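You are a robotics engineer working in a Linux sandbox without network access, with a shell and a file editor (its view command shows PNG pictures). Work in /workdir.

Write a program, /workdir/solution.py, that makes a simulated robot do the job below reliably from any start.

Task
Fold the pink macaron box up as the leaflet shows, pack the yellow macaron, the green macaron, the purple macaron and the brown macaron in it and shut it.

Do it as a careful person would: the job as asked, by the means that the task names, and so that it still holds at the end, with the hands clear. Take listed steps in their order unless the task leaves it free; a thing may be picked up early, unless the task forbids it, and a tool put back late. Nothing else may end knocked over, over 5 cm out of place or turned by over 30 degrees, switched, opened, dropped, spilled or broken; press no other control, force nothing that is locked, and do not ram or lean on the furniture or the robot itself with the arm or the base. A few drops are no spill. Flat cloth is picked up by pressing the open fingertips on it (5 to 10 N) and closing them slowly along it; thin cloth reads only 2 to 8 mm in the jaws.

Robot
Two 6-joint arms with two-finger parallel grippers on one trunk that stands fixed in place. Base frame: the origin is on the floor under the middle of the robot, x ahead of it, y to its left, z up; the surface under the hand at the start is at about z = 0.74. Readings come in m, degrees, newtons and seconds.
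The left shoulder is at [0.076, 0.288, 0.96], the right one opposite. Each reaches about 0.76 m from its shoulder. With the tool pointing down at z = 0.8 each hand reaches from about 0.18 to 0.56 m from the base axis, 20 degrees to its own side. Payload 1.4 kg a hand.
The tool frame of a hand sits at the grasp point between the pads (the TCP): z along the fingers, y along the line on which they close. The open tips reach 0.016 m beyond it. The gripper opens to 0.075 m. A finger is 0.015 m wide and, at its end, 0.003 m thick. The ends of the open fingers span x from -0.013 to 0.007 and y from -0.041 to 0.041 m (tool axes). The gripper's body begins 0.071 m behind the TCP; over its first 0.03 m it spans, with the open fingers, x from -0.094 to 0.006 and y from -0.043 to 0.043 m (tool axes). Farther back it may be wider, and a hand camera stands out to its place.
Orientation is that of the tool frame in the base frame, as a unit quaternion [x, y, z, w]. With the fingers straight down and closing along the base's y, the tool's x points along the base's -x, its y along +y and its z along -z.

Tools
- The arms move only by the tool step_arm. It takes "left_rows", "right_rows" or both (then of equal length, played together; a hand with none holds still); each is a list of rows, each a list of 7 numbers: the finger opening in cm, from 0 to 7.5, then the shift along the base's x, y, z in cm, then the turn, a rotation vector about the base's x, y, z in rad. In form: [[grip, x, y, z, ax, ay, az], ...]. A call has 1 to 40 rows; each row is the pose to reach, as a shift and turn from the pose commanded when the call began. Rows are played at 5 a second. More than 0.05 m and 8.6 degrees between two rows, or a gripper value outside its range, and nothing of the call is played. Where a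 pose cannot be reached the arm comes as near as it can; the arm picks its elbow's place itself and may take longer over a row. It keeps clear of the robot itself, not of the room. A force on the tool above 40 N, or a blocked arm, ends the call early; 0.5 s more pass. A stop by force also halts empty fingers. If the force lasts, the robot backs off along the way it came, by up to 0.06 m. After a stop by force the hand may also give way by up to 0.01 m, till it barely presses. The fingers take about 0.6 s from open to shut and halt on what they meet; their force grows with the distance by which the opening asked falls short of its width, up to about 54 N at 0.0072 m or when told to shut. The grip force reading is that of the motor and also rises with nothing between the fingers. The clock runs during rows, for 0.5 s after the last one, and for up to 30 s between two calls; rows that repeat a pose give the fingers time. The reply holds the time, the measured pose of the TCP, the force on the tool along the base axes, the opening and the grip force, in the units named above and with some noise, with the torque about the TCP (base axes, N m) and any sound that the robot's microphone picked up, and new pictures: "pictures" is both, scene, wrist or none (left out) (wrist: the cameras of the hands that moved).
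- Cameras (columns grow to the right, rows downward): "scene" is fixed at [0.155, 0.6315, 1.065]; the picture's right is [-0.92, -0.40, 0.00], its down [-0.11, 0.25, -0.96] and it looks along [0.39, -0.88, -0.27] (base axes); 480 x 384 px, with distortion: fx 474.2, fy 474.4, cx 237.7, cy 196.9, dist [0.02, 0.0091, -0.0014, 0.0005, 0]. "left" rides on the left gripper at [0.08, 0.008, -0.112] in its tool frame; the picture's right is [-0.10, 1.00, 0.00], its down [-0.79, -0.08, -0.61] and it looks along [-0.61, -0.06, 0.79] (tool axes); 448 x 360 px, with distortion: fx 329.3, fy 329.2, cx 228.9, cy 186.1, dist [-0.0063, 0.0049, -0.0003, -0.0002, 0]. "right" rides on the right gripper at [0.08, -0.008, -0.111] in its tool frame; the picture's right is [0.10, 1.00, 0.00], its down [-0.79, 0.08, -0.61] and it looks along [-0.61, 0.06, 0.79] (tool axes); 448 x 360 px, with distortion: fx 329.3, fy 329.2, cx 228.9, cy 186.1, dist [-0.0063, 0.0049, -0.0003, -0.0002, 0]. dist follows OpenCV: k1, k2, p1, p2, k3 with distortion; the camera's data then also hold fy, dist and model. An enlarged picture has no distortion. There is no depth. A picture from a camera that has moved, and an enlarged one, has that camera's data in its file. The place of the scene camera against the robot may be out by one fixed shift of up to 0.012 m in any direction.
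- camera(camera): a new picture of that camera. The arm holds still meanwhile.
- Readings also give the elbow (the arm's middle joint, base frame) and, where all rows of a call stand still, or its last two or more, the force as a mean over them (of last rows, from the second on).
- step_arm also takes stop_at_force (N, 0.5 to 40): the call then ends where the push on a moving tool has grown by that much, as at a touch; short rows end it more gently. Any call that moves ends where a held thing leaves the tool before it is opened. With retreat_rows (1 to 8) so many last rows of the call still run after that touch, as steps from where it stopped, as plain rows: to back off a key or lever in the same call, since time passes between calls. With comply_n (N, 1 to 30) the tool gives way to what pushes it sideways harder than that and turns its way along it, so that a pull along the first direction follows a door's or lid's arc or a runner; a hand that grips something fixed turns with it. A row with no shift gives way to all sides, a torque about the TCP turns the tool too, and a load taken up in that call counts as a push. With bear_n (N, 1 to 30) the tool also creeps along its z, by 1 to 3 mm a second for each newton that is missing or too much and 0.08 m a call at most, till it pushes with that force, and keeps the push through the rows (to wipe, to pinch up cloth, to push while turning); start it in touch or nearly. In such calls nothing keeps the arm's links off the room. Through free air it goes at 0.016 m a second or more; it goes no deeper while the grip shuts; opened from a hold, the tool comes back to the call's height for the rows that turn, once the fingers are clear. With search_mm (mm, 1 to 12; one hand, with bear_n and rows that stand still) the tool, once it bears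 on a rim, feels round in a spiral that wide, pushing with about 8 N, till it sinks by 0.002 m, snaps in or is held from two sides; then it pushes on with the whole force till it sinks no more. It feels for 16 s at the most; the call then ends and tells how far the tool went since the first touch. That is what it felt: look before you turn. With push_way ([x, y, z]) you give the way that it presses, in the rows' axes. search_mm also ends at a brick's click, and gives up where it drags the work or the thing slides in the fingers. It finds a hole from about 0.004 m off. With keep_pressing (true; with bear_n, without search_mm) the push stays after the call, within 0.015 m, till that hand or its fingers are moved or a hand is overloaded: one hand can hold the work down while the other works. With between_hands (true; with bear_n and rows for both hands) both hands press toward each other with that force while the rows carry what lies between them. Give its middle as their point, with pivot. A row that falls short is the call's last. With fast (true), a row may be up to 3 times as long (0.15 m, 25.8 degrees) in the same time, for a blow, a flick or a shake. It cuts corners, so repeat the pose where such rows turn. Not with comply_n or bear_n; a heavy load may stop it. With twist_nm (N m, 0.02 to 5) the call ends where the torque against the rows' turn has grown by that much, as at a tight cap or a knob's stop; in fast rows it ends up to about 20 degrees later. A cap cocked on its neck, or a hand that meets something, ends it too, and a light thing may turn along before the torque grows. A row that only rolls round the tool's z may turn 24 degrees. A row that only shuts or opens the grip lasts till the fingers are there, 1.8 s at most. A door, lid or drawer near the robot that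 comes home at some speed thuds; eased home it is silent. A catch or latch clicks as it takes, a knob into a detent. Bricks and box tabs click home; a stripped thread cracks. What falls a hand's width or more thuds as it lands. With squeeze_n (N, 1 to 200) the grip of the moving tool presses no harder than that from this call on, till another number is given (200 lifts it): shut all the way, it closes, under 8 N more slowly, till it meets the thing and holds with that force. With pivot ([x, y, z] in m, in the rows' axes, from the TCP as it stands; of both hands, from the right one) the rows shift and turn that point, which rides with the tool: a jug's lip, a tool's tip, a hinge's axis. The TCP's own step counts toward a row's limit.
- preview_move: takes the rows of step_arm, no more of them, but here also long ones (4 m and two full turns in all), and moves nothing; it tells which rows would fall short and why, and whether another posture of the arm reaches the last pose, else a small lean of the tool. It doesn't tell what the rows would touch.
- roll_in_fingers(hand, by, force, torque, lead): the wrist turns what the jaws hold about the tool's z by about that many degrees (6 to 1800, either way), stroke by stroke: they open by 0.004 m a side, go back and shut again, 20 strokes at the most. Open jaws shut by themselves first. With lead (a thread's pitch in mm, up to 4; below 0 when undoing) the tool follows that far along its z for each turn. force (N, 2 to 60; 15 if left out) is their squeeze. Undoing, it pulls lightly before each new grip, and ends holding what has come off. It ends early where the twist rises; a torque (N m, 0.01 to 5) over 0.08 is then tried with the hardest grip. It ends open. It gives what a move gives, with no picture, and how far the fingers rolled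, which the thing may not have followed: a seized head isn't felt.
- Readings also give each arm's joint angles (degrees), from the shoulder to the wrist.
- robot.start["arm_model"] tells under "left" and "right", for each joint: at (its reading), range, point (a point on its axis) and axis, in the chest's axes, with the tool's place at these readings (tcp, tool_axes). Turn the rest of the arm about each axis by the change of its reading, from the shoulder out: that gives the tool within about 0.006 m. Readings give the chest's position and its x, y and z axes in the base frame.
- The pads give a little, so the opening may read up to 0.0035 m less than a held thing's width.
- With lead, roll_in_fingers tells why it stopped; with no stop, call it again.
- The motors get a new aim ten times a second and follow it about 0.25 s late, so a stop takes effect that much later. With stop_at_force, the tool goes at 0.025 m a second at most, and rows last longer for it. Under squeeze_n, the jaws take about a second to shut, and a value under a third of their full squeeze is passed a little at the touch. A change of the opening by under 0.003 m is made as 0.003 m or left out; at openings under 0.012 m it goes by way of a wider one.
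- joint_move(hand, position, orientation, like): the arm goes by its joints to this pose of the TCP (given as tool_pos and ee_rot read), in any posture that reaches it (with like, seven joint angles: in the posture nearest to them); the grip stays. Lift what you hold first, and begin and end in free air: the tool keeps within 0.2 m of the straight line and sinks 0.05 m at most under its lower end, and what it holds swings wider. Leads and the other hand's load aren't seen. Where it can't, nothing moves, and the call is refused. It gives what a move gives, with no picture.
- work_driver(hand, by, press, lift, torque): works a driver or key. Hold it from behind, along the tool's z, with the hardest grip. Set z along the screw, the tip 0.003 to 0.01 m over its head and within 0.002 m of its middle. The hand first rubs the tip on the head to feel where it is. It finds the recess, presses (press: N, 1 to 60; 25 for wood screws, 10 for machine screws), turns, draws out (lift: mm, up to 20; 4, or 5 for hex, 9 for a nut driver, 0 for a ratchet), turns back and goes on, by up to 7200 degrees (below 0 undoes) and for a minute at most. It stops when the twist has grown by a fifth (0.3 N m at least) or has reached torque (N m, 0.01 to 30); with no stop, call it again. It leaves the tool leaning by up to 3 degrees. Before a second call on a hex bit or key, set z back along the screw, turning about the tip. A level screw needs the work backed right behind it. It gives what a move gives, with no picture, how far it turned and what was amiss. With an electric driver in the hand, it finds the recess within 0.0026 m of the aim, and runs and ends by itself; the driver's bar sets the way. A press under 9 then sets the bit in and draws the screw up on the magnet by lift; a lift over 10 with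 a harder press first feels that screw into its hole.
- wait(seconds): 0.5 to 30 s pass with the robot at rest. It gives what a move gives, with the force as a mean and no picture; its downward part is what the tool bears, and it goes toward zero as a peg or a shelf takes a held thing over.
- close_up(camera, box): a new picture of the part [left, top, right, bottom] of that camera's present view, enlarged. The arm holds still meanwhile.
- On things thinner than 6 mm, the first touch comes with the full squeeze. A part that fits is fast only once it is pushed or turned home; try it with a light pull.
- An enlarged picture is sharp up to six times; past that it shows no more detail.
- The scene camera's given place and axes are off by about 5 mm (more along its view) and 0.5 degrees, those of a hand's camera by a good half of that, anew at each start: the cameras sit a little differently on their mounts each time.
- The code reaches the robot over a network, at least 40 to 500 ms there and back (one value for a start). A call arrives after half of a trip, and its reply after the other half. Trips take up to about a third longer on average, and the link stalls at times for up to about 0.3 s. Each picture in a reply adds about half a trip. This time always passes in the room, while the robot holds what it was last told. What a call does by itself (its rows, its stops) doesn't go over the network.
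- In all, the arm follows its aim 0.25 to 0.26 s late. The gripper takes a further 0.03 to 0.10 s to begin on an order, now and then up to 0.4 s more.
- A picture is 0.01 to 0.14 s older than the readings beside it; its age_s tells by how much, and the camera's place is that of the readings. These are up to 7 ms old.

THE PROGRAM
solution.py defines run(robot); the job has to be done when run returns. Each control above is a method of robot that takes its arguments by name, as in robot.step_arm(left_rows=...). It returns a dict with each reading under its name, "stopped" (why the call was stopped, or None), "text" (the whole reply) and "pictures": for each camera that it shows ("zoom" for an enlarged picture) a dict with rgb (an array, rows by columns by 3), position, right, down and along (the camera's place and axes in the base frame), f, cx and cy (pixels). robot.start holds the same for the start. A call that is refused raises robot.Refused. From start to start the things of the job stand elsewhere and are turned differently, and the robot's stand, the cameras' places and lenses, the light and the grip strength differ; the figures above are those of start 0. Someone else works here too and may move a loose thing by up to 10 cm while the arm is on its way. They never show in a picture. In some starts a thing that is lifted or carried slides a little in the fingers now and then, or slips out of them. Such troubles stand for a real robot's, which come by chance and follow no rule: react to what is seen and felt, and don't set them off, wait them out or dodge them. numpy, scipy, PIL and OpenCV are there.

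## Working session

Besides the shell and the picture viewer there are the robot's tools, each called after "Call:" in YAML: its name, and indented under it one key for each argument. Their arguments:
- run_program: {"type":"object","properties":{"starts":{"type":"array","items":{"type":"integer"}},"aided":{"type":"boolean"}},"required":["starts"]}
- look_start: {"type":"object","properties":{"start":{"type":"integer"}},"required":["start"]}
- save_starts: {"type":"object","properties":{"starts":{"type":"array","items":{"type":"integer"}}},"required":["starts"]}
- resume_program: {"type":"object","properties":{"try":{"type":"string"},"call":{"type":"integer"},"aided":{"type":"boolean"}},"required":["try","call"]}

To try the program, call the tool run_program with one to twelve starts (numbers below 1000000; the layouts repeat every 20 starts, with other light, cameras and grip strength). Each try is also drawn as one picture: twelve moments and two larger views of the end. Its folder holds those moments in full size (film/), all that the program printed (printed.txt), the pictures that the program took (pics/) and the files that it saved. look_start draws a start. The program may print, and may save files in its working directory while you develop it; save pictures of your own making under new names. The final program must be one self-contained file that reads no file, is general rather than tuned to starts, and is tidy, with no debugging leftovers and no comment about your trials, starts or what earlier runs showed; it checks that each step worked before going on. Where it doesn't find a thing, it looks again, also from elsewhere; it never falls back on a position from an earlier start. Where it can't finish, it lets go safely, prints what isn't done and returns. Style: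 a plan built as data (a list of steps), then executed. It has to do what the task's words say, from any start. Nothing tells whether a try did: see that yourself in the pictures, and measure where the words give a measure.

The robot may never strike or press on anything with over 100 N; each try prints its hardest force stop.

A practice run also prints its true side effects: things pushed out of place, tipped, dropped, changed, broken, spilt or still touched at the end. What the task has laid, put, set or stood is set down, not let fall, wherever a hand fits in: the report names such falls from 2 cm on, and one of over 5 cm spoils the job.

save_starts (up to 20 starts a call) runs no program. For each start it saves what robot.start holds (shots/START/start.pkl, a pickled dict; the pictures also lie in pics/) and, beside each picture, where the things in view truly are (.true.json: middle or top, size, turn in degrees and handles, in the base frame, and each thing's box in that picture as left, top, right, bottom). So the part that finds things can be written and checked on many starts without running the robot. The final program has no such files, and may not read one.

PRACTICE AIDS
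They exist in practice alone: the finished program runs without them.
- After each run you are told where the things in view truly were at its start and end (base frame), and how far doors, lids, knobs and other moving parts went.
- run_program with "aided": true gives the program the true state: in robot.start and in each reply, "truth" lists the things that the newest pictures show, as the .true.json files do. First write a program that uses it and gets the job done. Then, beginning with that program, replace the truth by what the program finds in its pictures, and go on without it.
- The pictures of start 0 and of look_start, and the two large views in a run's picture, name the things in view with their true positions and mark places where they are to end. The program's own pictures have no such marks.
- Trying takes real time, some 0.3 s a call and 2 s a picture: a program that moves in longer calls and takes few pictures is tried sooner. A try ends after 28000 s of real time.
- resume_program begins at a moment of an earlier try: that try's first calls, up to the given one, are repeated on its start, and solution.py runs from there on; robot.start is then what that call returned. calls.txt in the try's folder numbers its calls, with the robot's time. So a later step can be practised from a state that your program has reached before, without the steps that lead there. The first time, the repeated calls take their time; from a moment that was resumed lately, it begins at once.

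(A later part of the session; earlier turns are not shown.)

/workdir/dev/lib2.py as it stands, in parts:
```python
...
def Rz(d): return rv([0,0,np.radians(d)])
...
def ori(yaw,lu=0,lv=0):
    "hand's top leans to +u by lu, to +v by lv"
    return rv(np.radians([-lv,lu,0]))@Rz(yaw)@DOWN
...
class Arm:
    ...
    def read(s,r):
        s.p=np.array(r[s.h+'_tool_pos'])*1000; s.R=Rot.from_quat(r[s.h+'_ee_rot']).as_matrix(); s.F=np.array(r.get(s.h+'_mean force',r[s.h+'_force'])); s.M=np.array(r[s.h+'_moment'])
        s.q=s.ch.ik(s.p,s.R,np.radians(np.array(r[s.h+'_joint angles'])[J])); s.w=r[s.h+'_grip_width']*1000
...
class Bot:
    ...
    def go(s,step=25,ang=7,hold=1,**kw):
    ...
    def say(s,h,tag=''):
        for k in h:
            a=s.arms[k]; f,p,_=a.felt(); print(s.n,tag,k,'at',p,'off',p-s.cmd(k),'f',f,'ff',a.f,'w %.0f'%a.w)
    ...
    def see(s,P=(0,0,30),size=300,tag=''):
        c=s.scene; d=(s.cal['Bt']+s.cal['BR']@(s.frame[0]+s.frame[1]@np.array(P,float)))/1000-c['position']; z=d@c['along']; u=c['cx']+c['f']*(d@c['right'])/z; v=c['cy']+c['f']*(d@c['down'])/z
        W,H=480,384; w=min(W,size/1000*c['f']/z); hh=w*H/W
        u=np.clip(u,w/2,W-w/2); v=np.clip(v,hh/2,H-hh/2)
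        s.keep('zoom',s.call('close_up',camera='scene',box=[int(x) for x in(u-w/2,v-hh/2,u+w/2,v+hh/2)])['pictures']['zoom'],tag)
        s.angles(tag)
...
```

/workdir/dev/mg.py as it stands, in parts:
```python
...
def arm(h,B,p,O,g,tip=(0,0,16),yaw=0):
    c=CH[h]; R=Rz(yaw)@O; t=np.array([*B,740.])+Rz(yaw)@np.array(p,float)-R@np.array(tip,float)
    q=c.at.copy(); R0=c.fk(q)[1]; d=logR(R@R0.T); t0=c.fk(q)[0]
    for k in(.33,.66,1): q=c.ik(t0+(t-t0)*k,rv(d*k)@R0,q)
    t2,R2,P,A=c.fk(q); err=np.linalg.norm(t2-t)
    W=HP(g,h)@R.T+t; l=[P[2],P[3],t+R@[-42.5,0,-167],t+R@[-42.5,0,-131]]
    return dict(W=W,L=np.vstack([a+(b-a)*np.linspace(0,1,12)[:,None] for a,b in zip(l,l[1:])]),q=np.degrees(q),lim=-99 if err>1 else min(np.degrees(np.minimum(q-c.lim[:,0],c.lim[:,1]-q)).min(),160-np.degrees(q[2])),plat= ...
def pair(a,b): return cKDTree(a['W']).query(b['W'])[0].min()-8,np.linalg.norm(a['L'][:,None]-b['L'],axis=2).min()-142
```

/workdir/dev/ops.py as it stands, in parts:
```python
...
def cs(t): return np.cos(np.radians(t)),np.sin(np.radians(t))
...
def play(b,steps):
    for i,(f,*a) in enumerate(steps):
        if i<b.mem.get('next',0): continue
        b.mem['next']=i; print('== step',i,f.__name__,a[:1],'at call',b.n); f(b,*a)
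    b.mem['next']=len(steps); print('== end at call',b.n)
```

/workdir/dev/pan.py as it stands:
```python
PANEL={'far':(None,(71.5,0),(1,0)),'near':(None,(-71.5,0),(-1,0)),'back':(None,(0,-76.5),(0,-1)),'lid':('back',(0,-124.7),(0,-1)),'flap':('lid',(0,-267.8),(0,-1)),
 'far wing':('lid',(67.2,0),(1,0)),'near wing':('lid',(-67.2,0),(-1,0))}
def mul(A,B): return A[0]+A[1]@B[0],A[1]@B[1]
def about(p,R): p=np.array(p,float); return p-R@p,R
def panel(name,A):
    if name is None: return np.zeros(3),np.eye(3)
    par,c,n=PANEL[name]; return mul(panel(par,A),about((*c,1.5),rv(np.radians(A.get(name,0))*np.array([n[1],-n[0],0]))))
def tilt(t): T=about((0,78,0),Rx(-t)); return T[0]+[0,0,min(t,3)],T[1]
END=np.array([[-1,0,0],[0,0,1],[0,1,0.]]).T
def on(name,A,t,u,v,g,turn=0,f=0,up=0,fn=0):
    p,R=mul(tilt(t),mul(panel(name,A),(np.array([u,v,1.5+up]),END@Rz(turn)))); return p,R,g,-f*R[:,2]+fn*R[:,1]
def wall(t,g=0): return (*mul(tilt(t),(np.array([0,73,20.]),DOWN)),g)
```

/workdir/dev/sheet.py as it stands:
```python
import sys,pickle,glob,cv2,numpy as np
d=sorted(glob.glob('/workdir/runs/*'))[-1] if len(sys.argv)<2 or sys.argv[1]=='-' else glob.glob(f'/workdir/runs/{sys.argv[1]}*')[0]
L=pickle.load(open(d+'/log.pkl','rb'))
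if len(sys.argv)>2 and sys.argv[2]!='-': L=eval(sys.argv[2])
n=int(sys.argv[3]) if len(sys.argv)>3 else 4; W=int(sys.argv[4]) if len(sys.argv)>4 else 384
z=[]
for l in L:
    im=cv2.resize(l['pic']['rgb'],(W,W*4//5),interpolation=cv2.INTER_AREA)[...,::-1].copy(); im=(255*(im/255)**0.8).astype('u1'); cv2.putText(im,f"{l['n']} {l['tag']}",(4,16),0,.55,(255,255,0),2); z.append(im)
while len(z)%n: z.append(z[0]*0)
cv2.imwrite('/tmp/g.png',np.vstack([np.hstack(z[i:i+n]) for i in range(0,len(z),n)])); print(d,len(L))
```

```bash
cd /workdir/dev; ./pr 22 | cut -c1-150; python3 sheet.py - 'L[:7]+L[-13:]' 5 384
```

```text
== step 0 crease ['left lid wing'] at call 303
305 79.5 R at [  47.6 -208.1   18.7] off [ 0.8 -3.   3.5] f [  1.4  -1.  -13.6] ff [ 0.  0. -8.] w 73
307 119.9 R at [  38.3 -209.9   19.1] off [ 6.9 -4.9  5.3] f [  4.1   1.4 -19. ] ff [  0.   0. -12.] w 42
   308  box 2 4 -0.9 tilt 0 bw~31 rbe~83 rlw=67 rs=89 lbe~83 llw=120 rfe=90 ls=89 fw=90 lfe~90 wt=75 iw=105 lf=99
310 159.9 R at [  38.  -210.5   10.1] off [12.  -5.5  4.6] f [  2.4   0.5 -24.9] ff [  0.   0. -18.] w 26
   311  box 2 4 -0.9 tilt 0 bw~31 rbe~83 rlw=67 rs=89 lbe~83 llw=160 rfe=90 ls=89 fw=90 lfe~90 wt=75 iw=105 lf=99
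313 167.3 R at [  34.6 -211.5    5.1] off [ 8.8 -6.5  0.9] f [  1.3   0.3 -27.6] ff [  0.   0. -24.] w 26
   315  box 1 5 -1.1 tilt 0 bw~31 rbe~83 l=4 rlw=67 rs=89 lbe~83 llw=94 rfe=90 ls=89 fw=90 lfe~90 wt=75 iw=105 lf=99
== step 1 crease ['right lid wing'] at call 315
317 73.9 R at [ -50.6 -205.9   18.6] off [-3.8 -0.9  3.4] f [ -0.4   0.  -14.2] ff [ 0.  0. -8.] w 72
319 113.9 R at [ -42.4 -205.3   19. ] off [-11.   -0.3   5.1] f [  1.9   0.4 -13.5] ff [  0.   0. -12.] w 42
   320  box 1 4 -0.7 tilt 0 bw~31 rbe~83 rlw=114 rs=89 lbe~83 llw=94 rfe=90 ls=89 fw=90 lfe~90 wt=75 iw=105 lf=98
322 148.6 R at [ -41.1 -204.2    9.2] off [-15.1   0.8   3.7] f [ -1.8  -1.9 -17.4] ff [  0.   0. -18.] w 26
   323  box 1 4 -0.7 tilt 0 bw~31 rbe~83 rlw=149 rs=89 lbe~83 llw=94 rfe=90 ls=89 fw=90 lfe~90 wt=75 iw=105 lf=98
325 159.1 R at [ -42.4 -206.     7.8] off [-16.5  -1.    3.6] f [ -1.   -1.1 -26.5] ff [  0.   0. -24.] w 25
   327  box 5 4 1.2 tilt 0 bw~31 rbe~83 l=4 rlw=88 rs=89 lbe~83 llw=94 rfe=90 ls=89 fw=90 lfe~90 wt=75 iw=105 lf=98
== step 2 shut [] at call 327
   331  box 3 7 -0.4 tilt 13 bw~31 rbe~80 l=4 rlw=88 rs=89 lbe~78 llw=93 rfe=90 ls=89 fw=90 lfe~90 wt=74 iw=106 lf=98
   333  box 5 -1 -0.4 tilt 1 bw~31 rbe~80 l=21 rlw=88 rs=89 lbe~78 llw=93 rfe=90 ls=88 fw=90 lfe~90 wt=74 iw=106 lf=98
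   335  box 5 -0 -0.2 tilt 1 bw=10 rbe=80 l~21 rlw=88 rs=88 lbe=79 llw~93 rfe=90 ls=88 fw=90 lfe~90 wt=74 iw=106 lf~98
335  L at [-2.  72.6 22.5] off [-2.  -0.4  2.5] f [ 2.1 -2.1 -7.3] ff [0. 0. 0.] w 8
335  R at [ -3.  -38.9 149.7] off [-3.   0.8  1. ] f [4.8 2.4 1.3] ff [ 0.   1.4 -0.6] w 0
/workdir/runs/047_start2 20
```

View /tmp/g.png

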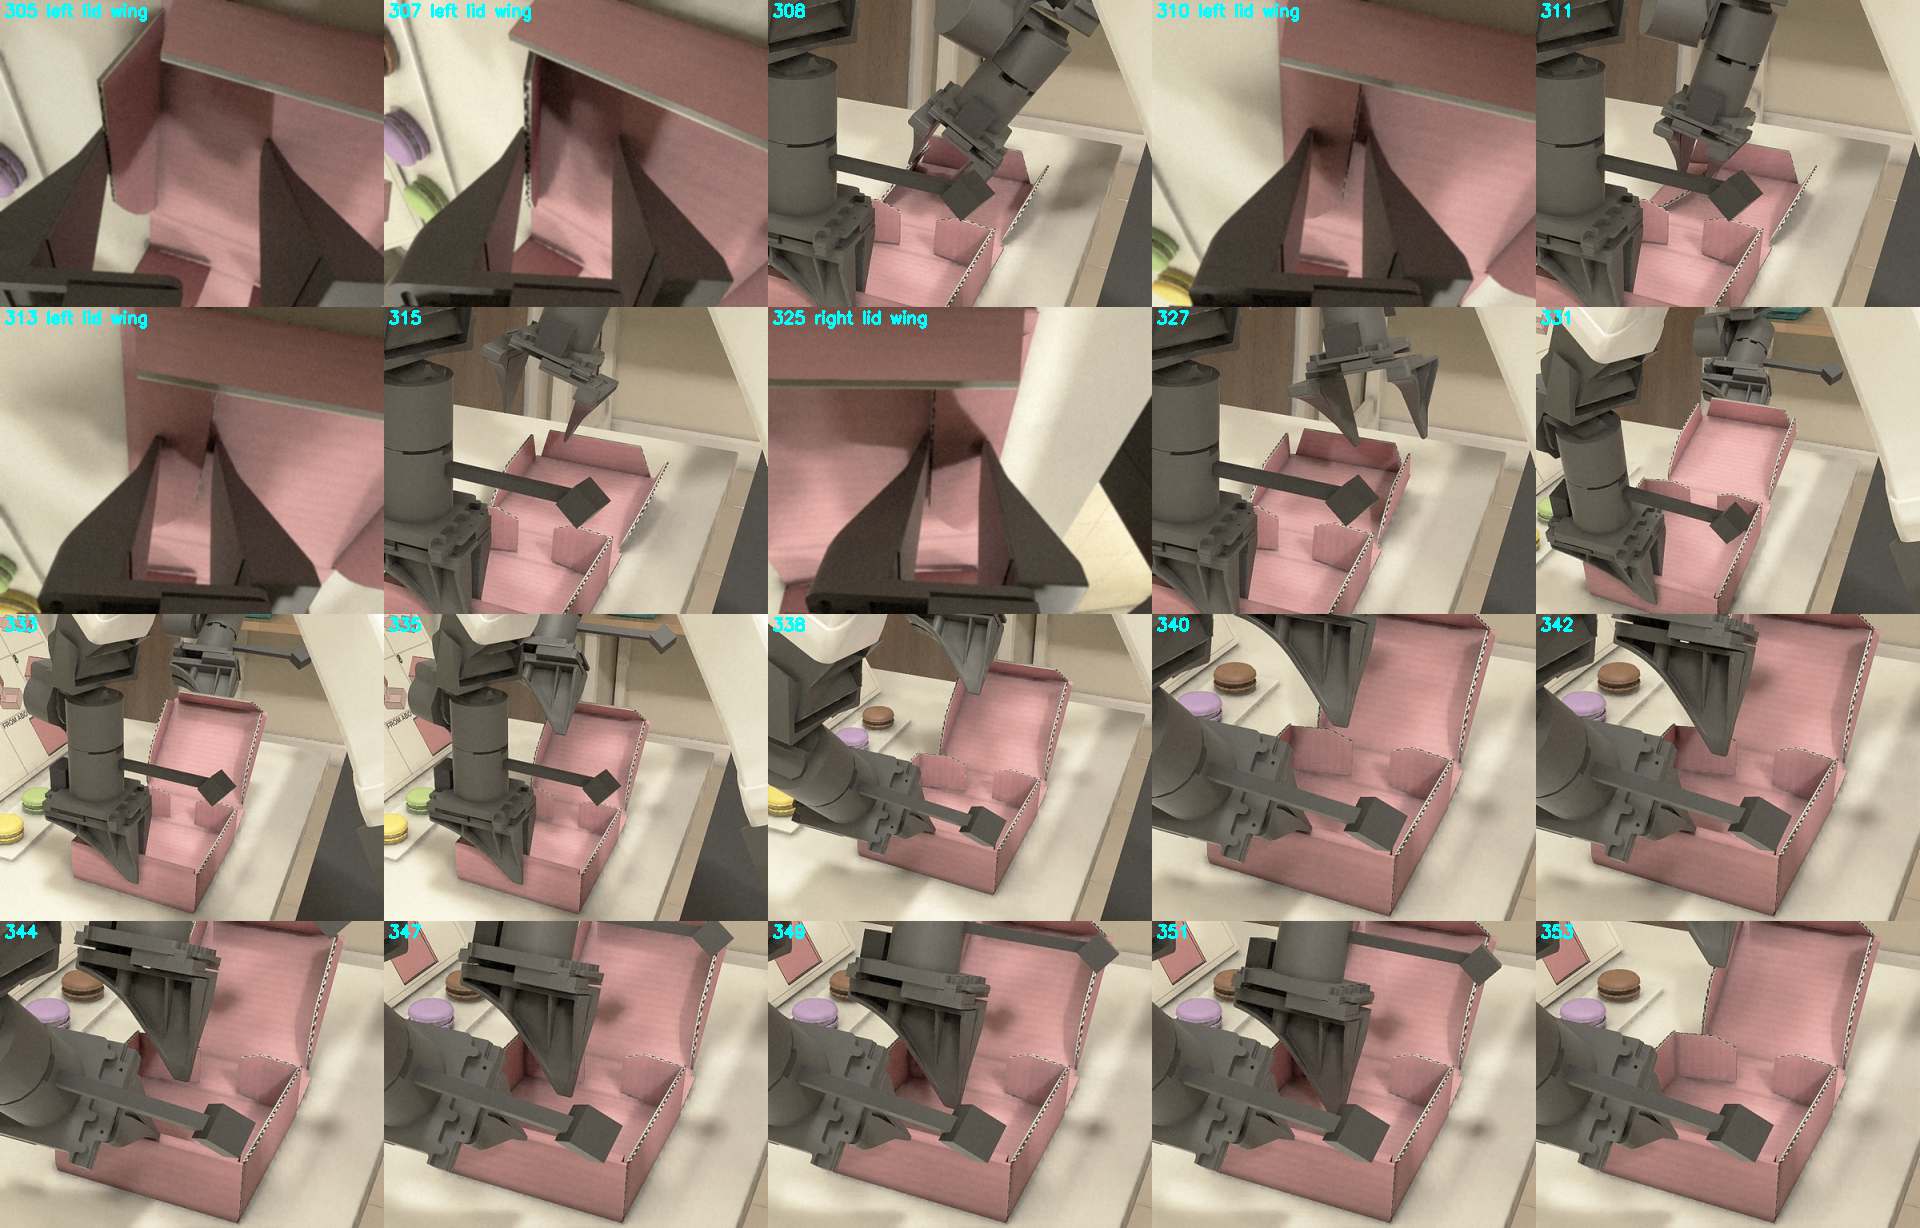

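```bash
cd /workdir/dev
cat > e18.py <<'E'
def P(bw,l,t,H,s=120,gap=0,f=0):
    p,R=mul(tilt(t),mul(panel('lid',dict(back=bw,lid=l)),(np.array([0,-124.7-s,-3.5-gap]),np.eye(3)))); return p,ori(0,0,H-90),0,f*R[:,2]
def up(b):
    T=14; b.go(R=[P(3,4,T,28,105,25)]); S=((3,6,T,28),(4,15,9,28),(6,25,4,28),(10,35,0,30))
    b.go(R=[P(*x,105,f=1) for x in S],L=[wall(x[2]) for x in S],step=50); b.see((0,-100,80),500)
    b.go(R=[P(bw,l,0,H,105,f=1.5) for bw,l,H in((30,35,35),(55,35,40),(80,35,45))]); b.see((0,-100,80),500); b.say('LR')
def shut(b):
    O=ori(0,0,45)
    b.go(L=[((0,73,21),None,25),((0,80,72),),((0,95,75),O,0),((0,74,66),)]); b.go(L=[((0,74,55),None,None,(0,-1,-10))],step=2); b.see((0,0,80),400); b.say('LR')
    for part in (((42,55),(50,60),(60,65)),((66,65),(72,65)),((76,65),(80,65))):
        b.go(R=[P(90,l,0,H,105,f=2) for l,H in part],step=8); b.see((0,0,60),300); b.say('LR')
    b.go(L=[((0,72,57),),((0,100,75),)],step=8)
    for l,f in((86,4),(90,8),(90,16)):
        b.go(R=[P(90,l,0,65,105,f=f)],step=4,hold=3); b.see((0,0,60),300); b.say('R')
    b.go(R=[P(90,90,0,65,105,gap=4),P(90,90,0,65,105,gap=70)],step=8,hold=10); b.see((0,0,60),300)
def main(b):
    b.mem['next']=0; play(b,[(up,),(shut,)])
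E
RES="047 331" ./mk ops.py pan.py e18.py
```

```text
calls 354
```

Call:
resume_program:
  try: "047_start2"
  call: 331
  aided: true

```text
start 2: the program ran to its end; ended at 610 s after 23 calls; force stops 0; side effects: rol pearl1 was pushed out of place; rol cord0 was pushed out of place; mac box lid is still touched; picture: runs/048_start2/film.png
truly, at the start (base frame, m): pink macaron box middle [0.332, -0.008, 0.741], turned -173.0 degrees; macaron middle [0.535, 0.101, 0.757], turned 91.0 degrees; pink macaron box inside top [0.332, -0.009, 0.743], turned -173.0 degrees; macaron middle [0.537, 0.021, 0.757], turned 131.0 degrees; macaron middle [0.538, -0.059, 0.757], turned 171.0 degrees; macaron middle [0.54, -0.139, 0.757], turned -149.0 degrees; pink macaron box back wall middle [0.343, -0.108, 0.741], turned to -0.0 degrees (shut 90.0, open 0.0); pink macaron box right back ear middle [0.249, -0.118, 0.741], turned to 0.0 degrees (shut 90.0, open 0.0); pink macaron box lid middle [0.355, -0.203, 0.741], turned to 0.0 degrees (shut 90.0, open 0.0); pink macaron box right lid wing middle [0.27, -0.216, 0.741], turned to 0.0 degrees (shut 90.0, open 0.0); pink macaron box right side middle [0.237, -0.019, 0.741], turned to -0.0 degrees (shut 90.0, open 0.0); pink macaron box left back ear middle [0.438, -0.096, 0.741], turned to 0.0 degrees (shut 90.0, open 0.0); pink macaron box left lid wing middle [0.44, -0.196, 0.741], turned to 0.0 degrees (shut 90.0, open 0.0); pink macaron box right front ear middle [0.225, 0.083, 0.741], turned to -0.0 degrees (shut 90.0, open 0.0); pink macaron box left side middle [0.427, 0.003, 0.741], turned to -0.0 degrees (shut 90.0, open 0.0); pink macaron box front wall middle [0.32, 0.092, 0.741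], turned to -0.0 degrees (shut 90.0, open 0.0)
truly, at the end (base frame, m): pink macaron box middle [0.349, 0.299, 0.741], turned 179.0 degrees; macaron middle [0.535, 0.101, 0.757], turned 91.0 degrees; pink macaron box inside top [0.349, 0.298, 0.743], turned 179.0 degrees; macaron middle [0.537, 0.021, 0.757], turned 131.0 degrees; macaron middle [0.538, -0.059, 0.757], turned 171.0 degrees; macaron middle [0.54, -0.139, 0.757], turned -149.0 degrees; pink macaron box lid flap middle [0.347, 0.109, 0.88], turned to 98.6 degrees (shut 90.0, open 0.0); pink macaron box lid middle [0.347, 0.134, 0.813], turned to 36.1 degrees (shut 90.0, open 0.0); pink macaron box right lid wing middle [0.28, 0.147, 0.827], turned to 87.6 degrees (shut 90.0, open 0.0); pink macaron box left lid wing middle [0.413, 0.146, 0.827], turned to 93.4 degrees (shut 90.0, open 0.0); pink macaron box back wall middle [0.348, 0.2, 0.749], turned to 17.2 degrees (shut 90.0, open 0.0); pink macaron box right back ear middle [0.302, 0.222, 0.766], turned to 79.6 degrees (shut 90.0, open 0.0); pink macaron box left back ear middle [0.394, 0.22, 0.766], turned to 78.4 degrees (shut 90.0, open 0.0); pink macaron box right side middle [0.277, 0.3, 0.766], turned to 88.5 degrees (shut 90.0, open 0.0); pink macaron box left side middle [0.421, 0.299, 0.766], turned to 88.5 degrees (shut 90.0, open 0.0); pink macaron box wall top middle [0.349, 0.373, 0.791], turned to 72.8 degrees (shut 90.0, open 0.0)
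truly, parts that move: pink macaron box back wall turns from 90 (shut) to 0 (open) degrees: -0 at the start, -0.1 to 25.3 on the way, 17.2 at the end; pink macaron box right back ear turns from 90 (shut) to 0 (open) degrees: 0 at the start, 0 to 105.4 on the way, 79.6 at the end; pink macaron box lid turns from 90 (shut) to 0 (open) degrees: 0 at the start, 0 to 72.4 on the way, 36.1 at the end; pink macaron box right lid wing turns from 90 (shut) to 0 (open) degrees: 0 at the start, 0 to 159.1 on the way, 87.6 at the end; pink macaron box right side turns from 90 (shut) to 0 (open) degrees: -0 at the start, -0 to 88.6 on the way, 88.5 at the end; pink macaron box left back ear turns from 90 (shut) to 0 (open) degrees: 0 at the start, 0 to 80.8 on the way, 78.4 at the end; pink macaron box left lid wing turns from 90 (shut) to 0 (open) degrees: 0 at the start, 0 to 167.3 on the way, 93.4 at the end; pink macaron box right front ear turns from 90 (shut) to 0 (open) degrees: -0 at the start, -0 to 90 on the way, 90 at the end
== step 0 up [] at call 331
   334  box 5 -1 -0.4 tilt 1 bw=22 rbe~80 l=19 rlw=88 rs=89 lbe~78 llw=93 rfe=90 ls=88 fw=90 lfe~90 wt=74 iw=106 lf=98
   336  box 4 7 0.1 tilt 0 bw~22 rbe=105 l=72 rlw=88 rs=88 lbe~78 llw=94 rfe=90 ls=88 fw=90 lfe~90 wt=74 iw=106 lf=98
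336  L at [-1.8 79.  22.2] off [-1.8  6.   2.2] f [-0.  -2.4 -9. ] ff [0. 0. 0.] w 8
336  R at [ -8.7 -47.9 146.9] off [-8.7 -2.9  0.6] f [ 4.9  7.7 -4. ] ff [ 0.   1.4 -0.6] w 0
== step 1 shut [] at call 336
   339  box 9 131 -1.0 tilt 0 bw=25 rbe=81 l=43 rlw=88 rs=88 lbe=81 llw~94 rfe~90 ls=88 fw~90 lfe~90 wt=73 iw=106 lf=98
339  L at [-2.5 85.3 40. ] off [ -2.4  11.3 -15. ] f [2.5 1.6 0.6] ff [  0.  -1. -10.] w 0
339  R at [ -4.5 -44.4 145.3] off [-4.5  0.6 -0.9] f [ 2.7  1.4 -0.3] ff [ 0.   1.4 -0.6] w 0
   341  box 9 183 -0.6 tilt 0 bw=23 rbe=80 l=45 rlw=88 rs=88 lbe=80 llw=93 rfe~90 ls=88 fw~90 lfe~90 wt~73 iw=106 lf=98
341  L at [-1.9 85.3 39.8] off [ -1.9  11.3 -15.2] f [ 1.7  1.1 -0.3] ff [  0.  -1. -10.] w 0
341  R at [ -3.2  10.3 104.1] off [-3.2 -1.7 -2.4] f [ 5.1  4.3 -0.3] ff [ 0.   1.  -1.7] w 0
   343  box 9 221 -0.4 tilt 0 bw=15 rbe=80 l=42 rlw=88 rs=88 lbe=79 llw=93 rfe~90 ls=88 fw~90 lfe~90 wt~73 iw=106 lf=98
343  L at [-2.1 85.1 40. ] off [ -2.   11.1 -15. ] f [2.1 2.4 0.7] ff [  0.  -1. -10.] w 0
343  R at [-0.1 22.4 86. ] off [-0.1  0.6 -0.9] f [ 0.   0.  -1.3] ff [ 0.   0.6 -1.9] w 0
   345  box 8 230 -0.4 tilt 0 bw=10 rbe=80 l=43 rlw=88 rs=88 lbe=78 llw=93 rfe~90 ls=88 fw~90 lfe~90 wt~73 iw=106 lf=98
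345  L at [-2.3 85.8 39.2] off [ -2.3  11.8 -15.8] f [ 3.7  1.8 -0.1] ff [  0.  -1. -10.] w 0
345  R at [-0.7 22.5 68.7] off [-0.6 -3.5 -4.2] f [-1.2  0.9 -0.2] ff [ 0.   0.3 -2. ] w 0
   348  box 9 232 -0.4 tilt 0 bw=13 rbe=80 l=39 rlw=88 rs=88 lbe=78 llw=93 rfe~90 ls=88 fw~90 lfe~90 wt=73 iw~106 lf=98
348  R at [-1.4 22.4 54.6] off [-1.3 -5.5 -7.4] f [ 0.8  0.8 -0.2] ff [ 0.   0.3 -4. ] w 0
   350  box 9 232 -0.7 tilt 0 bw=13 rbe=80 l=37 rlw=88 rs=88 lbe=78 llw=93 rfe~90 ls=88 fw~90 lfe~90 wt=73 iw~106 lf=98
350  R at [-0.7 18.7 41.8] off [ -0.6  -9.8 -12.9] f [ 0.2  0.1 -0.5] ff [ 0.  0. -8.] w 0
   352  box 9 239 -0.4 tilt 0 bw=9 rbe=80 l=36 rlw=88 rs=88 lbe=78 llw=93 rfe~90 ls=88 fw~90 lfe~90 wt=73 iw~106 lf=99
352  R at [ 0.8 11.7 29.3] off [  0.9 -16.7 -25.4] f [ 0.3  0.2 -0.6] ff [  0.   0. -16.] w 0
   354  box 9 239 -0.4 tilt 0 bw=17 rbe=80 l=36 rlw=88 rs=88 lbe=78 llw=93 rfe~90 ls=88 fw~90 lfe~90 wt=73 iw=106 lf=99
== end at call 354
```

```bash
cd /workdir/dev; python3 sheet.py - - 5 384
```

```text
/workdir/runs/048_start2 10
```

View /tmp/g.png

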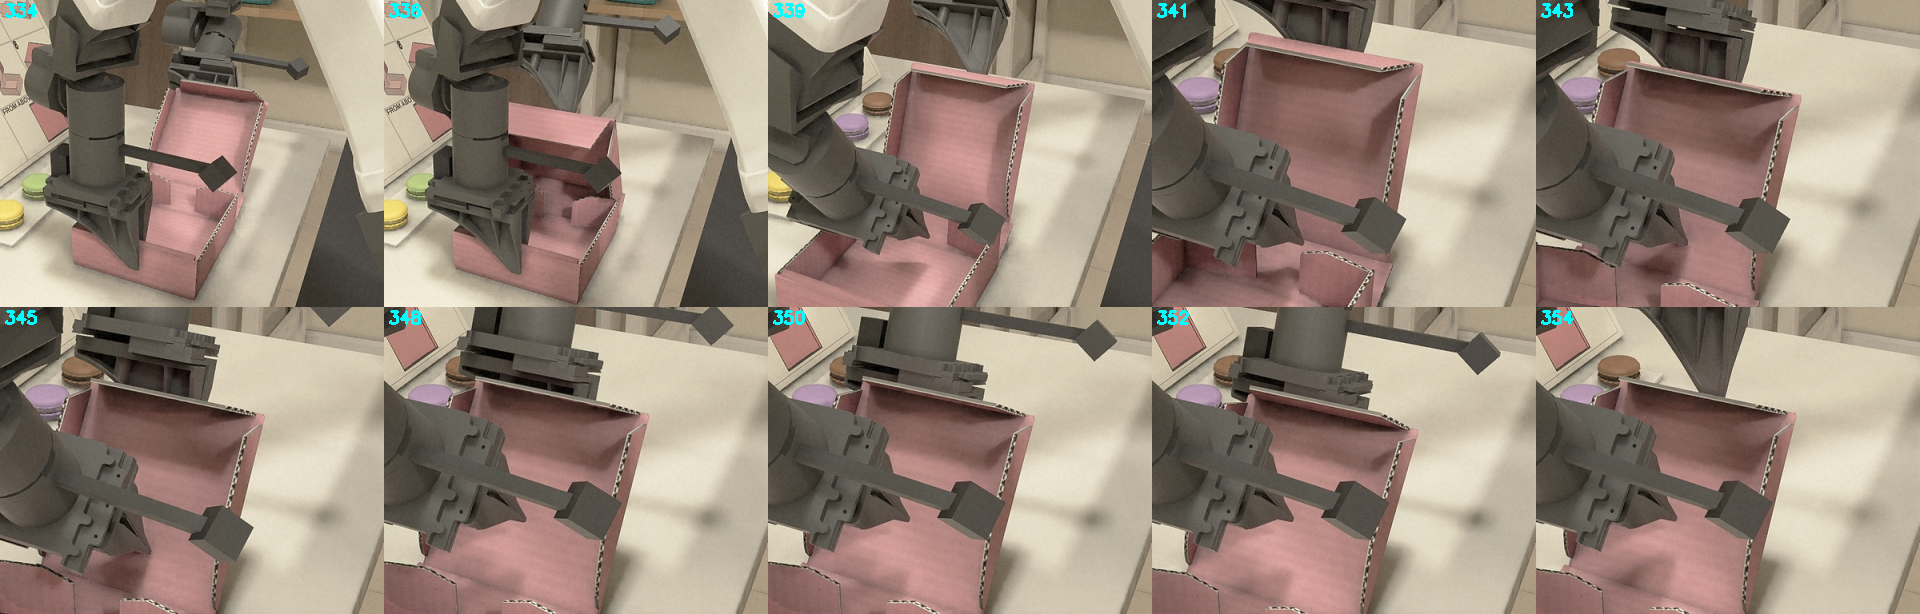

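```bash
cat > /tmp/s.py <<'E'
import sys; sys.path.insert(0,'/workdir/dev')
from mg import *
exec(open('/workdir/dev/pan.py').read())
for B in((340,60),(340,100),(300,100)):
  for T,H in((30,5),(35,12),(45,20)):
    o=[]
    for v,dn in((-310,25),(-200,25),(-118,5)):
        p,R=mul(tilt(T),(np.array([0,v,-dn]),np.eye(3))); r=arm('R',B,p,ori(0,0,H-90),0); o.append('%s %s %3.0f'%(p[1:].round(),r['q'][2:5].round(),r['lim']))
    w=wall(T); l=arm('L',B,w[0],w[1],10)
    print(B,T,H,*o,'L %.0f'%l['lim'],np.round(pair(l,r)))
E
cd /workdir/dev; OMP_NUM_THREADS=1 python3 /tmp/s.py
```

```text
(340, 60) 30 5 [-271.  175.] [ 97. 105.  17.] -17 [-175.  120.] [124.  11.   5.]   3 [-94.  97.] [134. -76.  15.]  12 L 38 [175. 258.]
(340, 60) 35 12 [-254.  205.] [101.  88.  17.]  -0 [-164.  142.] [126.  10.  12.]  10 [-85. 111.] [133. -45.  20.]  18 L 38 [175. 257.]
(340, 60) 45 20 [-214.  260.] [104.  71.  20.]  17 [-136.  182.] [125.  14.  22.]  20 [-64. 138.] [129. -21.  29.]  27 L 37 [175. 258.]
(340, 100) 30 5 [-271.  175.] [101.  93.  10.]  -5 [-175.  120.] [136. -54.   9.]   7 [-94.  97.] [131. -80.  22.]   8 L 38 [175. 258.]
(340, 100) 35 12 [-254.  205.] [109.  67.  13.]  11 [-164.  142.] [133. -21.  16.]  14 [-85. 111.] [131. -53.  26.]  24 L 38 [175. 257.]
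(340, 100) 45 20 [-214.  260.] [110.  50.  20.]  18 [-136.  182.] [127.  -2.  25.]  23 [-64. 138.] [126. -28.  33.]  31 L 40 [175. 258.]
(300, 100) 30 5 [-271.  175.] [113.  90.  12.]  -2 [-175.  120.] [146. -66.  10.]   8 [-94.  97.] [139. -90.  24.]  -2 L 28 [175. 258.]
(300, 100) 35 12 [-254.  205.] [119.  66.  14.]  12 [-164.  142.] [143. -31.  17.]  15 [-85. 111.] [141. -63.  28.]  19 L 28 [175. 257.]
(300, 100) 45 20 [-214.  260.] [120.  48.  20.]  18 [-136.  182.] [137.  -9.  27.]  23 [-64. 138.] [136. -36.  36.]  24 L 29 [175. 258.]
```

```bash
cd /workdir/dev; cat > e18.py <<'E'
def P(bw,l,t,H,s=120,gap=0,f=0):
    p,R=mul(tilt(t),mul(panel('lid',dict(back=bw,lid=l)),(np.array([0,-124.7-s,-3.5-gap]),np.eye(3)))); return p,ori(0,0,H-90),0,f*R[:,2]
def K(bw,t,H,r=36,gap=0,f=0,yaw=-20):
    p,R=mul(tilt(t),mul(panel('back',dict(back=bw)),(np.array([0,-76.5-r,-2.5-gap]),np.eye(3)))); return p,Rz(yaw*cs(H)[0])@ori(0,0,H-90),0,f*R[:,2]
def up(b):
    T=42; b.go(R=[((0,-300,100),ori(0,0,-20),0),((0,-325,60),ori(0,0,-55))]); b.go(L=[wall(3)]); move(b,(340,100)); b.go(L=[wall(3),wall(14),wall(28),wall(T)])
    b.go(R=[K(0,T,20,140,80),K(0,T,18,36,20)]); b.see((0,-100,100),500)
    S=((0,T,18),(10,31,19),(20,20,20),(32,10,22),(50,0,26))
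    b.go(R=[K(*x,f=min(x[0]/4,6)) for x in S],L=[wall(x[1]) for x in S],step=50,ang=12); b.see((0,-100,80),500); b.say('LR')
    b.go(R=[K(bw,0,H,f=6) for bw,H in((60,30),(75,38),(90,45))],step=6); b.see((0,-100,80),500); b.say('LR')
    b.go(R=[K(bw,0,H) for bw,H in((75,38),(55,28),(40,22))]+[K(40,0,22,70,25)],step=8); b.see((0,-100,80),500)
def shut(b):
    O=ori(0,0,40)
    b.go(L=[((0,73,21),None,25),((0,80,72),),((0,105,75),O,0),((0,90,38),),((0,80,38),)]); b.see((0,0,80),400)
    b.go(R=[K(45,0,26,38,8),K(50,0,28,38,f=2)],step=10)
    b.go(R=[K(bw,0,H,38,f=4) for bw,H in((60,30),(75,38),(90,45))],L=[((0,80,38),None,None,(0,-4,0))],step=6); b.see((0,0,80),400); b.say('LR')
    for part in (((4,45,8),(15,50,18),(30,55,22)),((45,60,25),(60,65,28)),((70,65,45),(76,65,70)),((82,65,100),)):
        b.go(R=[P(90,l,0,H,s,f=min(150/s,5)) for l,H,s in part],step=6); b.see((0,0,60),300); b.say('LR')
    for l,f in((86,4),(90,8),(90,16)):
        b.go(R=[P(90,l,0,65,105,f=f)],step=4,hold=3); b.see((0,0,60),300); b.say('R')
    b.go(L=[((0,100,45),)]); b.go(R=[P(90,90,0,65,105,gap=4),P(90,90,0,65,105,gap=70)],step=8,hold=10); b.see((0,0,60),300)
def move(b,B,yaw=0):
    c=b.cal; b.frame=b.L.frame=b.R.frame=(c['BR'].T@(np.array([*B,740.])-c['Bt']),c['BR'].T@Rz(yaw))
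def main(b):
    b.mem['next']=0; play(b,[(up,),(shut,)])
E
RES="047 327" ./mk ops.py pan.py e18.py
```

```text
calls 360

step 0 up [] at call 327 {'low': (0, 10)}
step 1 shut [] at call 338 {'low': (2, 1)}
```

Call:
resume_program:
  try: "047_start2"
  call: 327
  aided: true

```text
start 2: the program ran to its end; ended at 621 s after 33 calls; force stops 0; side effects: mac box is still touched; mac box front is still touched; mac box roll is still touched; mac box back is still touched; picture: runs/049_start2/film.png
truly, at the start (base frame, m): pink macaron box middle [0.332, -0.008, 0.741], turned -173.0 degrees; macaron middle [0.535, 0.101, 0.757], turned 91.0 degrees; pink macaron box inside top [0.332, -0.009, 0.743], turned -173.0 degrees; macaron middle [0.537, 0.021, 0.757], turned 131.0 degrees; macaron middle [0.538, -0.059, 0.757], turned 171.0 degrees; macaron middle [0.54, -0.139, 0.757], turned -149.0 degrees; pink macaron box back wall middle [0.343, -0.108, 0.741], turned to -0.0 degrees (shut 90.0, open 0.0); pink macaron box right back ear middle [0.249, -0.118, 0.741], turned to 0.0 degrees (shut 90.0, open 0.0); pink macaron box lid middle [0.355, -0.203, 0.741], turned to 0.0 degrees (shut 90.0, open 0.0); pink macaron box right lid wing middle [0.27, -0.216, 0.741], turned to 0.0 degrees (shut 90.0, open 0.0); pink macaron box right side middle [0.237, -0.019, 0.741], turned to -0.0 degrees (shut 90.0, open 0.0); pink macaron box left back ear middle [0.438, -0.096, 0.741], turned to 0.0 degrees (shut 90.0, open 0.0); pink macaron box left lid wing middle [0.44, -0.196, 0.741], turned to 0.0 degrees (shut 90.0, open 0.0); pink macaron box right front ear middle [0.225, 0.083, 0.741], turned to -0.0 degrees (shut 90.0, open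 0.0); pink macaron box left side middle [0.427, 0.003, 0.741], turned to -0.0 degrees (shut 90.0, open 0.0); pink macaron box front wall middle [0.32, 0.092, 0.741], turned to -0.0 degrees (shut 90.0, open 0.0)
truly, at the end (base frame, m): pink macaron box middle [0.339, 0.154, 0.807], turned 177.0 degrees; macaron middle [0.535, 0.101, 0.757], turned 91.0 degrees; pink macaron box inside top [0.339, 0.154, 0.809], turned 177.0 degrees; macaron middle [0.537, 0.021, 0.757], turned 131.0 degrees; macaron middle [0.538, -0.059, 0.757], turned 171.0 degrees; macaron middle [0.54, -0.139, 0.757], turned -149.0 degrees; pink macaron box front wall middle [0.343, 0.228, 0.775], turned to 90.9 degrees (shut 90.0, open 0.0); pink macaron box back wall middle [0.335, 0.102, 0.881], turned to 61.6 degrees (shut 90.0, open 0.0); pink macaron box wall top middle [0.343, 0.243, 0.797], turned to 42.5 degrees (shut 90.0, open 0.0); pink macaron box inner wall middle [0.342, 0.22, 0.807], turned to 70.2 degrees (shut 90.0, open 0.0); pink macaron box left back ear middle [0.382, 0.113, 0.876], turned to 85.9 degrees (shut 90.0, open 0.0); pink macaron box right front ear middle [0.298, 0.227, 0.78], turned to 96.6 degrees (shut 90.0, open 0.0); pink macaron box right back ear middle [0.289, 0.117, 0.876], turned to 84.9 degrees (shut 90.0, open 0.0); pink macaron box left side middle [0.412, 0.167, 0.826], turned to 86.4 degrees (shut 90.0, open 0.0); pink macaron box lid middle [0.336, 0.141, 0.967], turned to 15.5 degrees (shut 90.0, open 0.0); pink macaron box right side middle [0.266, 0.174, 0.824], turned to 84.5 degrees (shut 90.0, open 0.0)
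truly, parts that move: pink macaron box back wall turns from 90 (shut) to 0 (open) degrees: -0 at the start, -0.1 to 93.6 on the way, 61.6 at the end; pink macaron box right back ear turns from 90 (shut) to 0 (open) degrees: 0 at the start, 0 to 143.7 on the way, 84.9 at the end; pink macaron box lid turns from 90 (shut) to 0 (open) degrees: 0 at the start, 0 to 25.9 on the way, 15.5 at the end; pink macaron box right lid wing turns from 90 (shut) to 0 (open) degrees: 0 at the start, 0 to 159.1 on the way, 88 at the end; pink macaron box right side turns from 90 (shut) to 0 (open) degrees: -0 at the start, -0 to 88.6 on the way, 84.5 at the end; pink macaron box left back ear turns from 90 (shut) to 0 (open) degrees: 0 at the start, 0 to 147.3 on the way, 85.9 at the end; pink macaron box left lid wing turns from 90 (shut) to 0 (open) degrees: 0 at the start, 0 to 167.3 on the way, 93.3 at the end; pink macaron box right front ear turns from 90 (shut) to 0 (open) degrees: -0 at the start, -0 to 96.6 on the way, 96.6 at the end
0 ls~88 fw=90 lfe~90 wt=73 iw=107 lf~98
== step 1 shut [] at call 338
   340  box 2 3 -0.7 tilt 0 bw=34 rbe=83 l=12 rlw=88 rs~88 lbe=83 llw=93 rfe=90 ls~88 fw=90 lfe~90 wt=72 iw=107 lf~98
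   343  box 2 -2 -1.8 tilt 18 bw=46 rbe=85 l=12 rlw~88 rs=88 lbe=85 llw~93 rfe=90 ls=88 fw=90 lfe~90 wt=46 iw=71 lf~98
343  L at [ 3.3 83.4 35.5] off [ 3.3  3.4 -2.5] f [-2.8 -1.7  2.3] ff [ 0. -4.  0.] w 0
343  R at [  1.  -77.5  41.9] off [1.1 3.  2.4] f [-0.4  2.2  0.6] ff [0. 4. 0.] w 0
   345  box 2 -1 -1.4 tilt 28 bw=48 rbe=85 l=12 rlw~88 rs=88 lbe=85 llw~93 rfe=90 ls=88 fw=90 lfe~90 wt=46 iw=71 lf~98
345  L at [ 2.7 86.3 33.4] off [ 2.7  6.3 -4.6] f [-2.  -2.8  3.6] ff [ 0. -4.  0.] w 0
345  R at [ -1.  -72.8  66.6] off [-1.  -3.  -4.7] f [ 3.5  6.8 -1.6] ff [ 0.   4.3 -2.5] w 0
   347  box 2 3 -1.8 tilt 24 bw=64 rbe=87 l=14 rlw~88 rs=88 lbe=87 llw~93 rfe=90 ls=88 fw=90 lfe~90 wt=46 iw=71 lf~98
347  L at [ 2.1 89.8 31.3] off [ 2.1  9.8 -6.7] f [-0.8 -4.2  3.3] ff [ 0. -4.  0.] w 0
347  R at [ -2.4 -73.7  56.7] off [ -2.4 -19.  -11.3] f [ 3.7  9.9 -2.9] ff [ 0.   2.5 -4.3] w 0
   349  box -2 16 -3.6 tilt 22 bw=74 rbe=88 l=15 rlw~88 rs=88 lbe=88 llw~93 rfe=90 ls=88 fw=90 lfe~90 wt=46 iw=71 lf~98
349  L at [  1.9 102.3  23.6] off [  1.9  22.3 -14.4] f [ -0.7 -10.1   2.7] ff [ 0. -4.  0.] w 0
349  R at [-10.9 -65.6  51.8] off [-10.9 -55.8 -19.7] f [ 4.1 19.  -5.1] ff [ 0.   0.5 -2.1] w 0
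   351  box -5 25 -4.8 tilt 19 bw=84 rbe=89 l=15 rlw~88 rs=88 lbe=89 llw~93 rfe=90 ls=88 fw=90 lfe~90 wt=46 iw=71 lf~98
351  L at [  2.3 110.9  19. ] off [  2.3  30.9 -19. ] f [ -1.8 -13.6   0.7] ff [ 0. -4.  0.] w 0
351  R at [-16.6 -59.9  44.6] off [-16.5 -81.7 -24. ] f [ 4.8 24.4 -5.2] ff [ 0.   0.2 -1.5] w 0
   353  box -7 29 -5.5 tilt 15 bw=90 rbe=90 l=15 rlw~88 rs=88 lbe=90 llw=93 rfe=90 ls=88 fw=90 lfe~90 wt=46 iw=71 lf~98
353  R at [-18.1 -57.9  33.5] off [-18.1 -85.8 -28.5] f [ 4.8 24.  -4.2] ff [ 0.   0.3 -4. ] w 0
   355  box -5 30 -3.1 tilt 10 bw=91 rbe=98 l=18 rlw~88 rs=88 lbe=98 llw=93 rfe=90 ls=88 fw=90 lfe~90 wt=46 iw=71 lf~98
355  R at [-10.5 -53.8  23.8] off [-10.5 -82.3 -30.9] f [-0.9 17.4 -6.8] ff [ 0.  0. -8.] w 0
   357  box -5 30 -2.7 tilt 7 bw=94 rbe=144 l=19 rlw~88 rs=87 lbe=147 llw=93 rfe=91 ls=87 fw=90 lfe~90 wt=43 iw=71 lf~98
357  R at [ -8.7 -52.7  15.4] off [ -8.6 -81.2 -39.3] f [-2.1 14.3 -7.7] ff [  0.   0. -16.] w 0
   360  box -1 54 -3.1 tilt 41 bw=62 rbe=85 l=16 rlw~88 rs=84 lbe=86 llw~93 rfe=97 ls=86 fw=91 lfe~90 wt=42 iw=70 lf~98
== end at call 360
```

```bash
cd /workdir/dev; python3 sheet.py - - 5 384
```

```text
/workdir/runs/049_start2 14
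```

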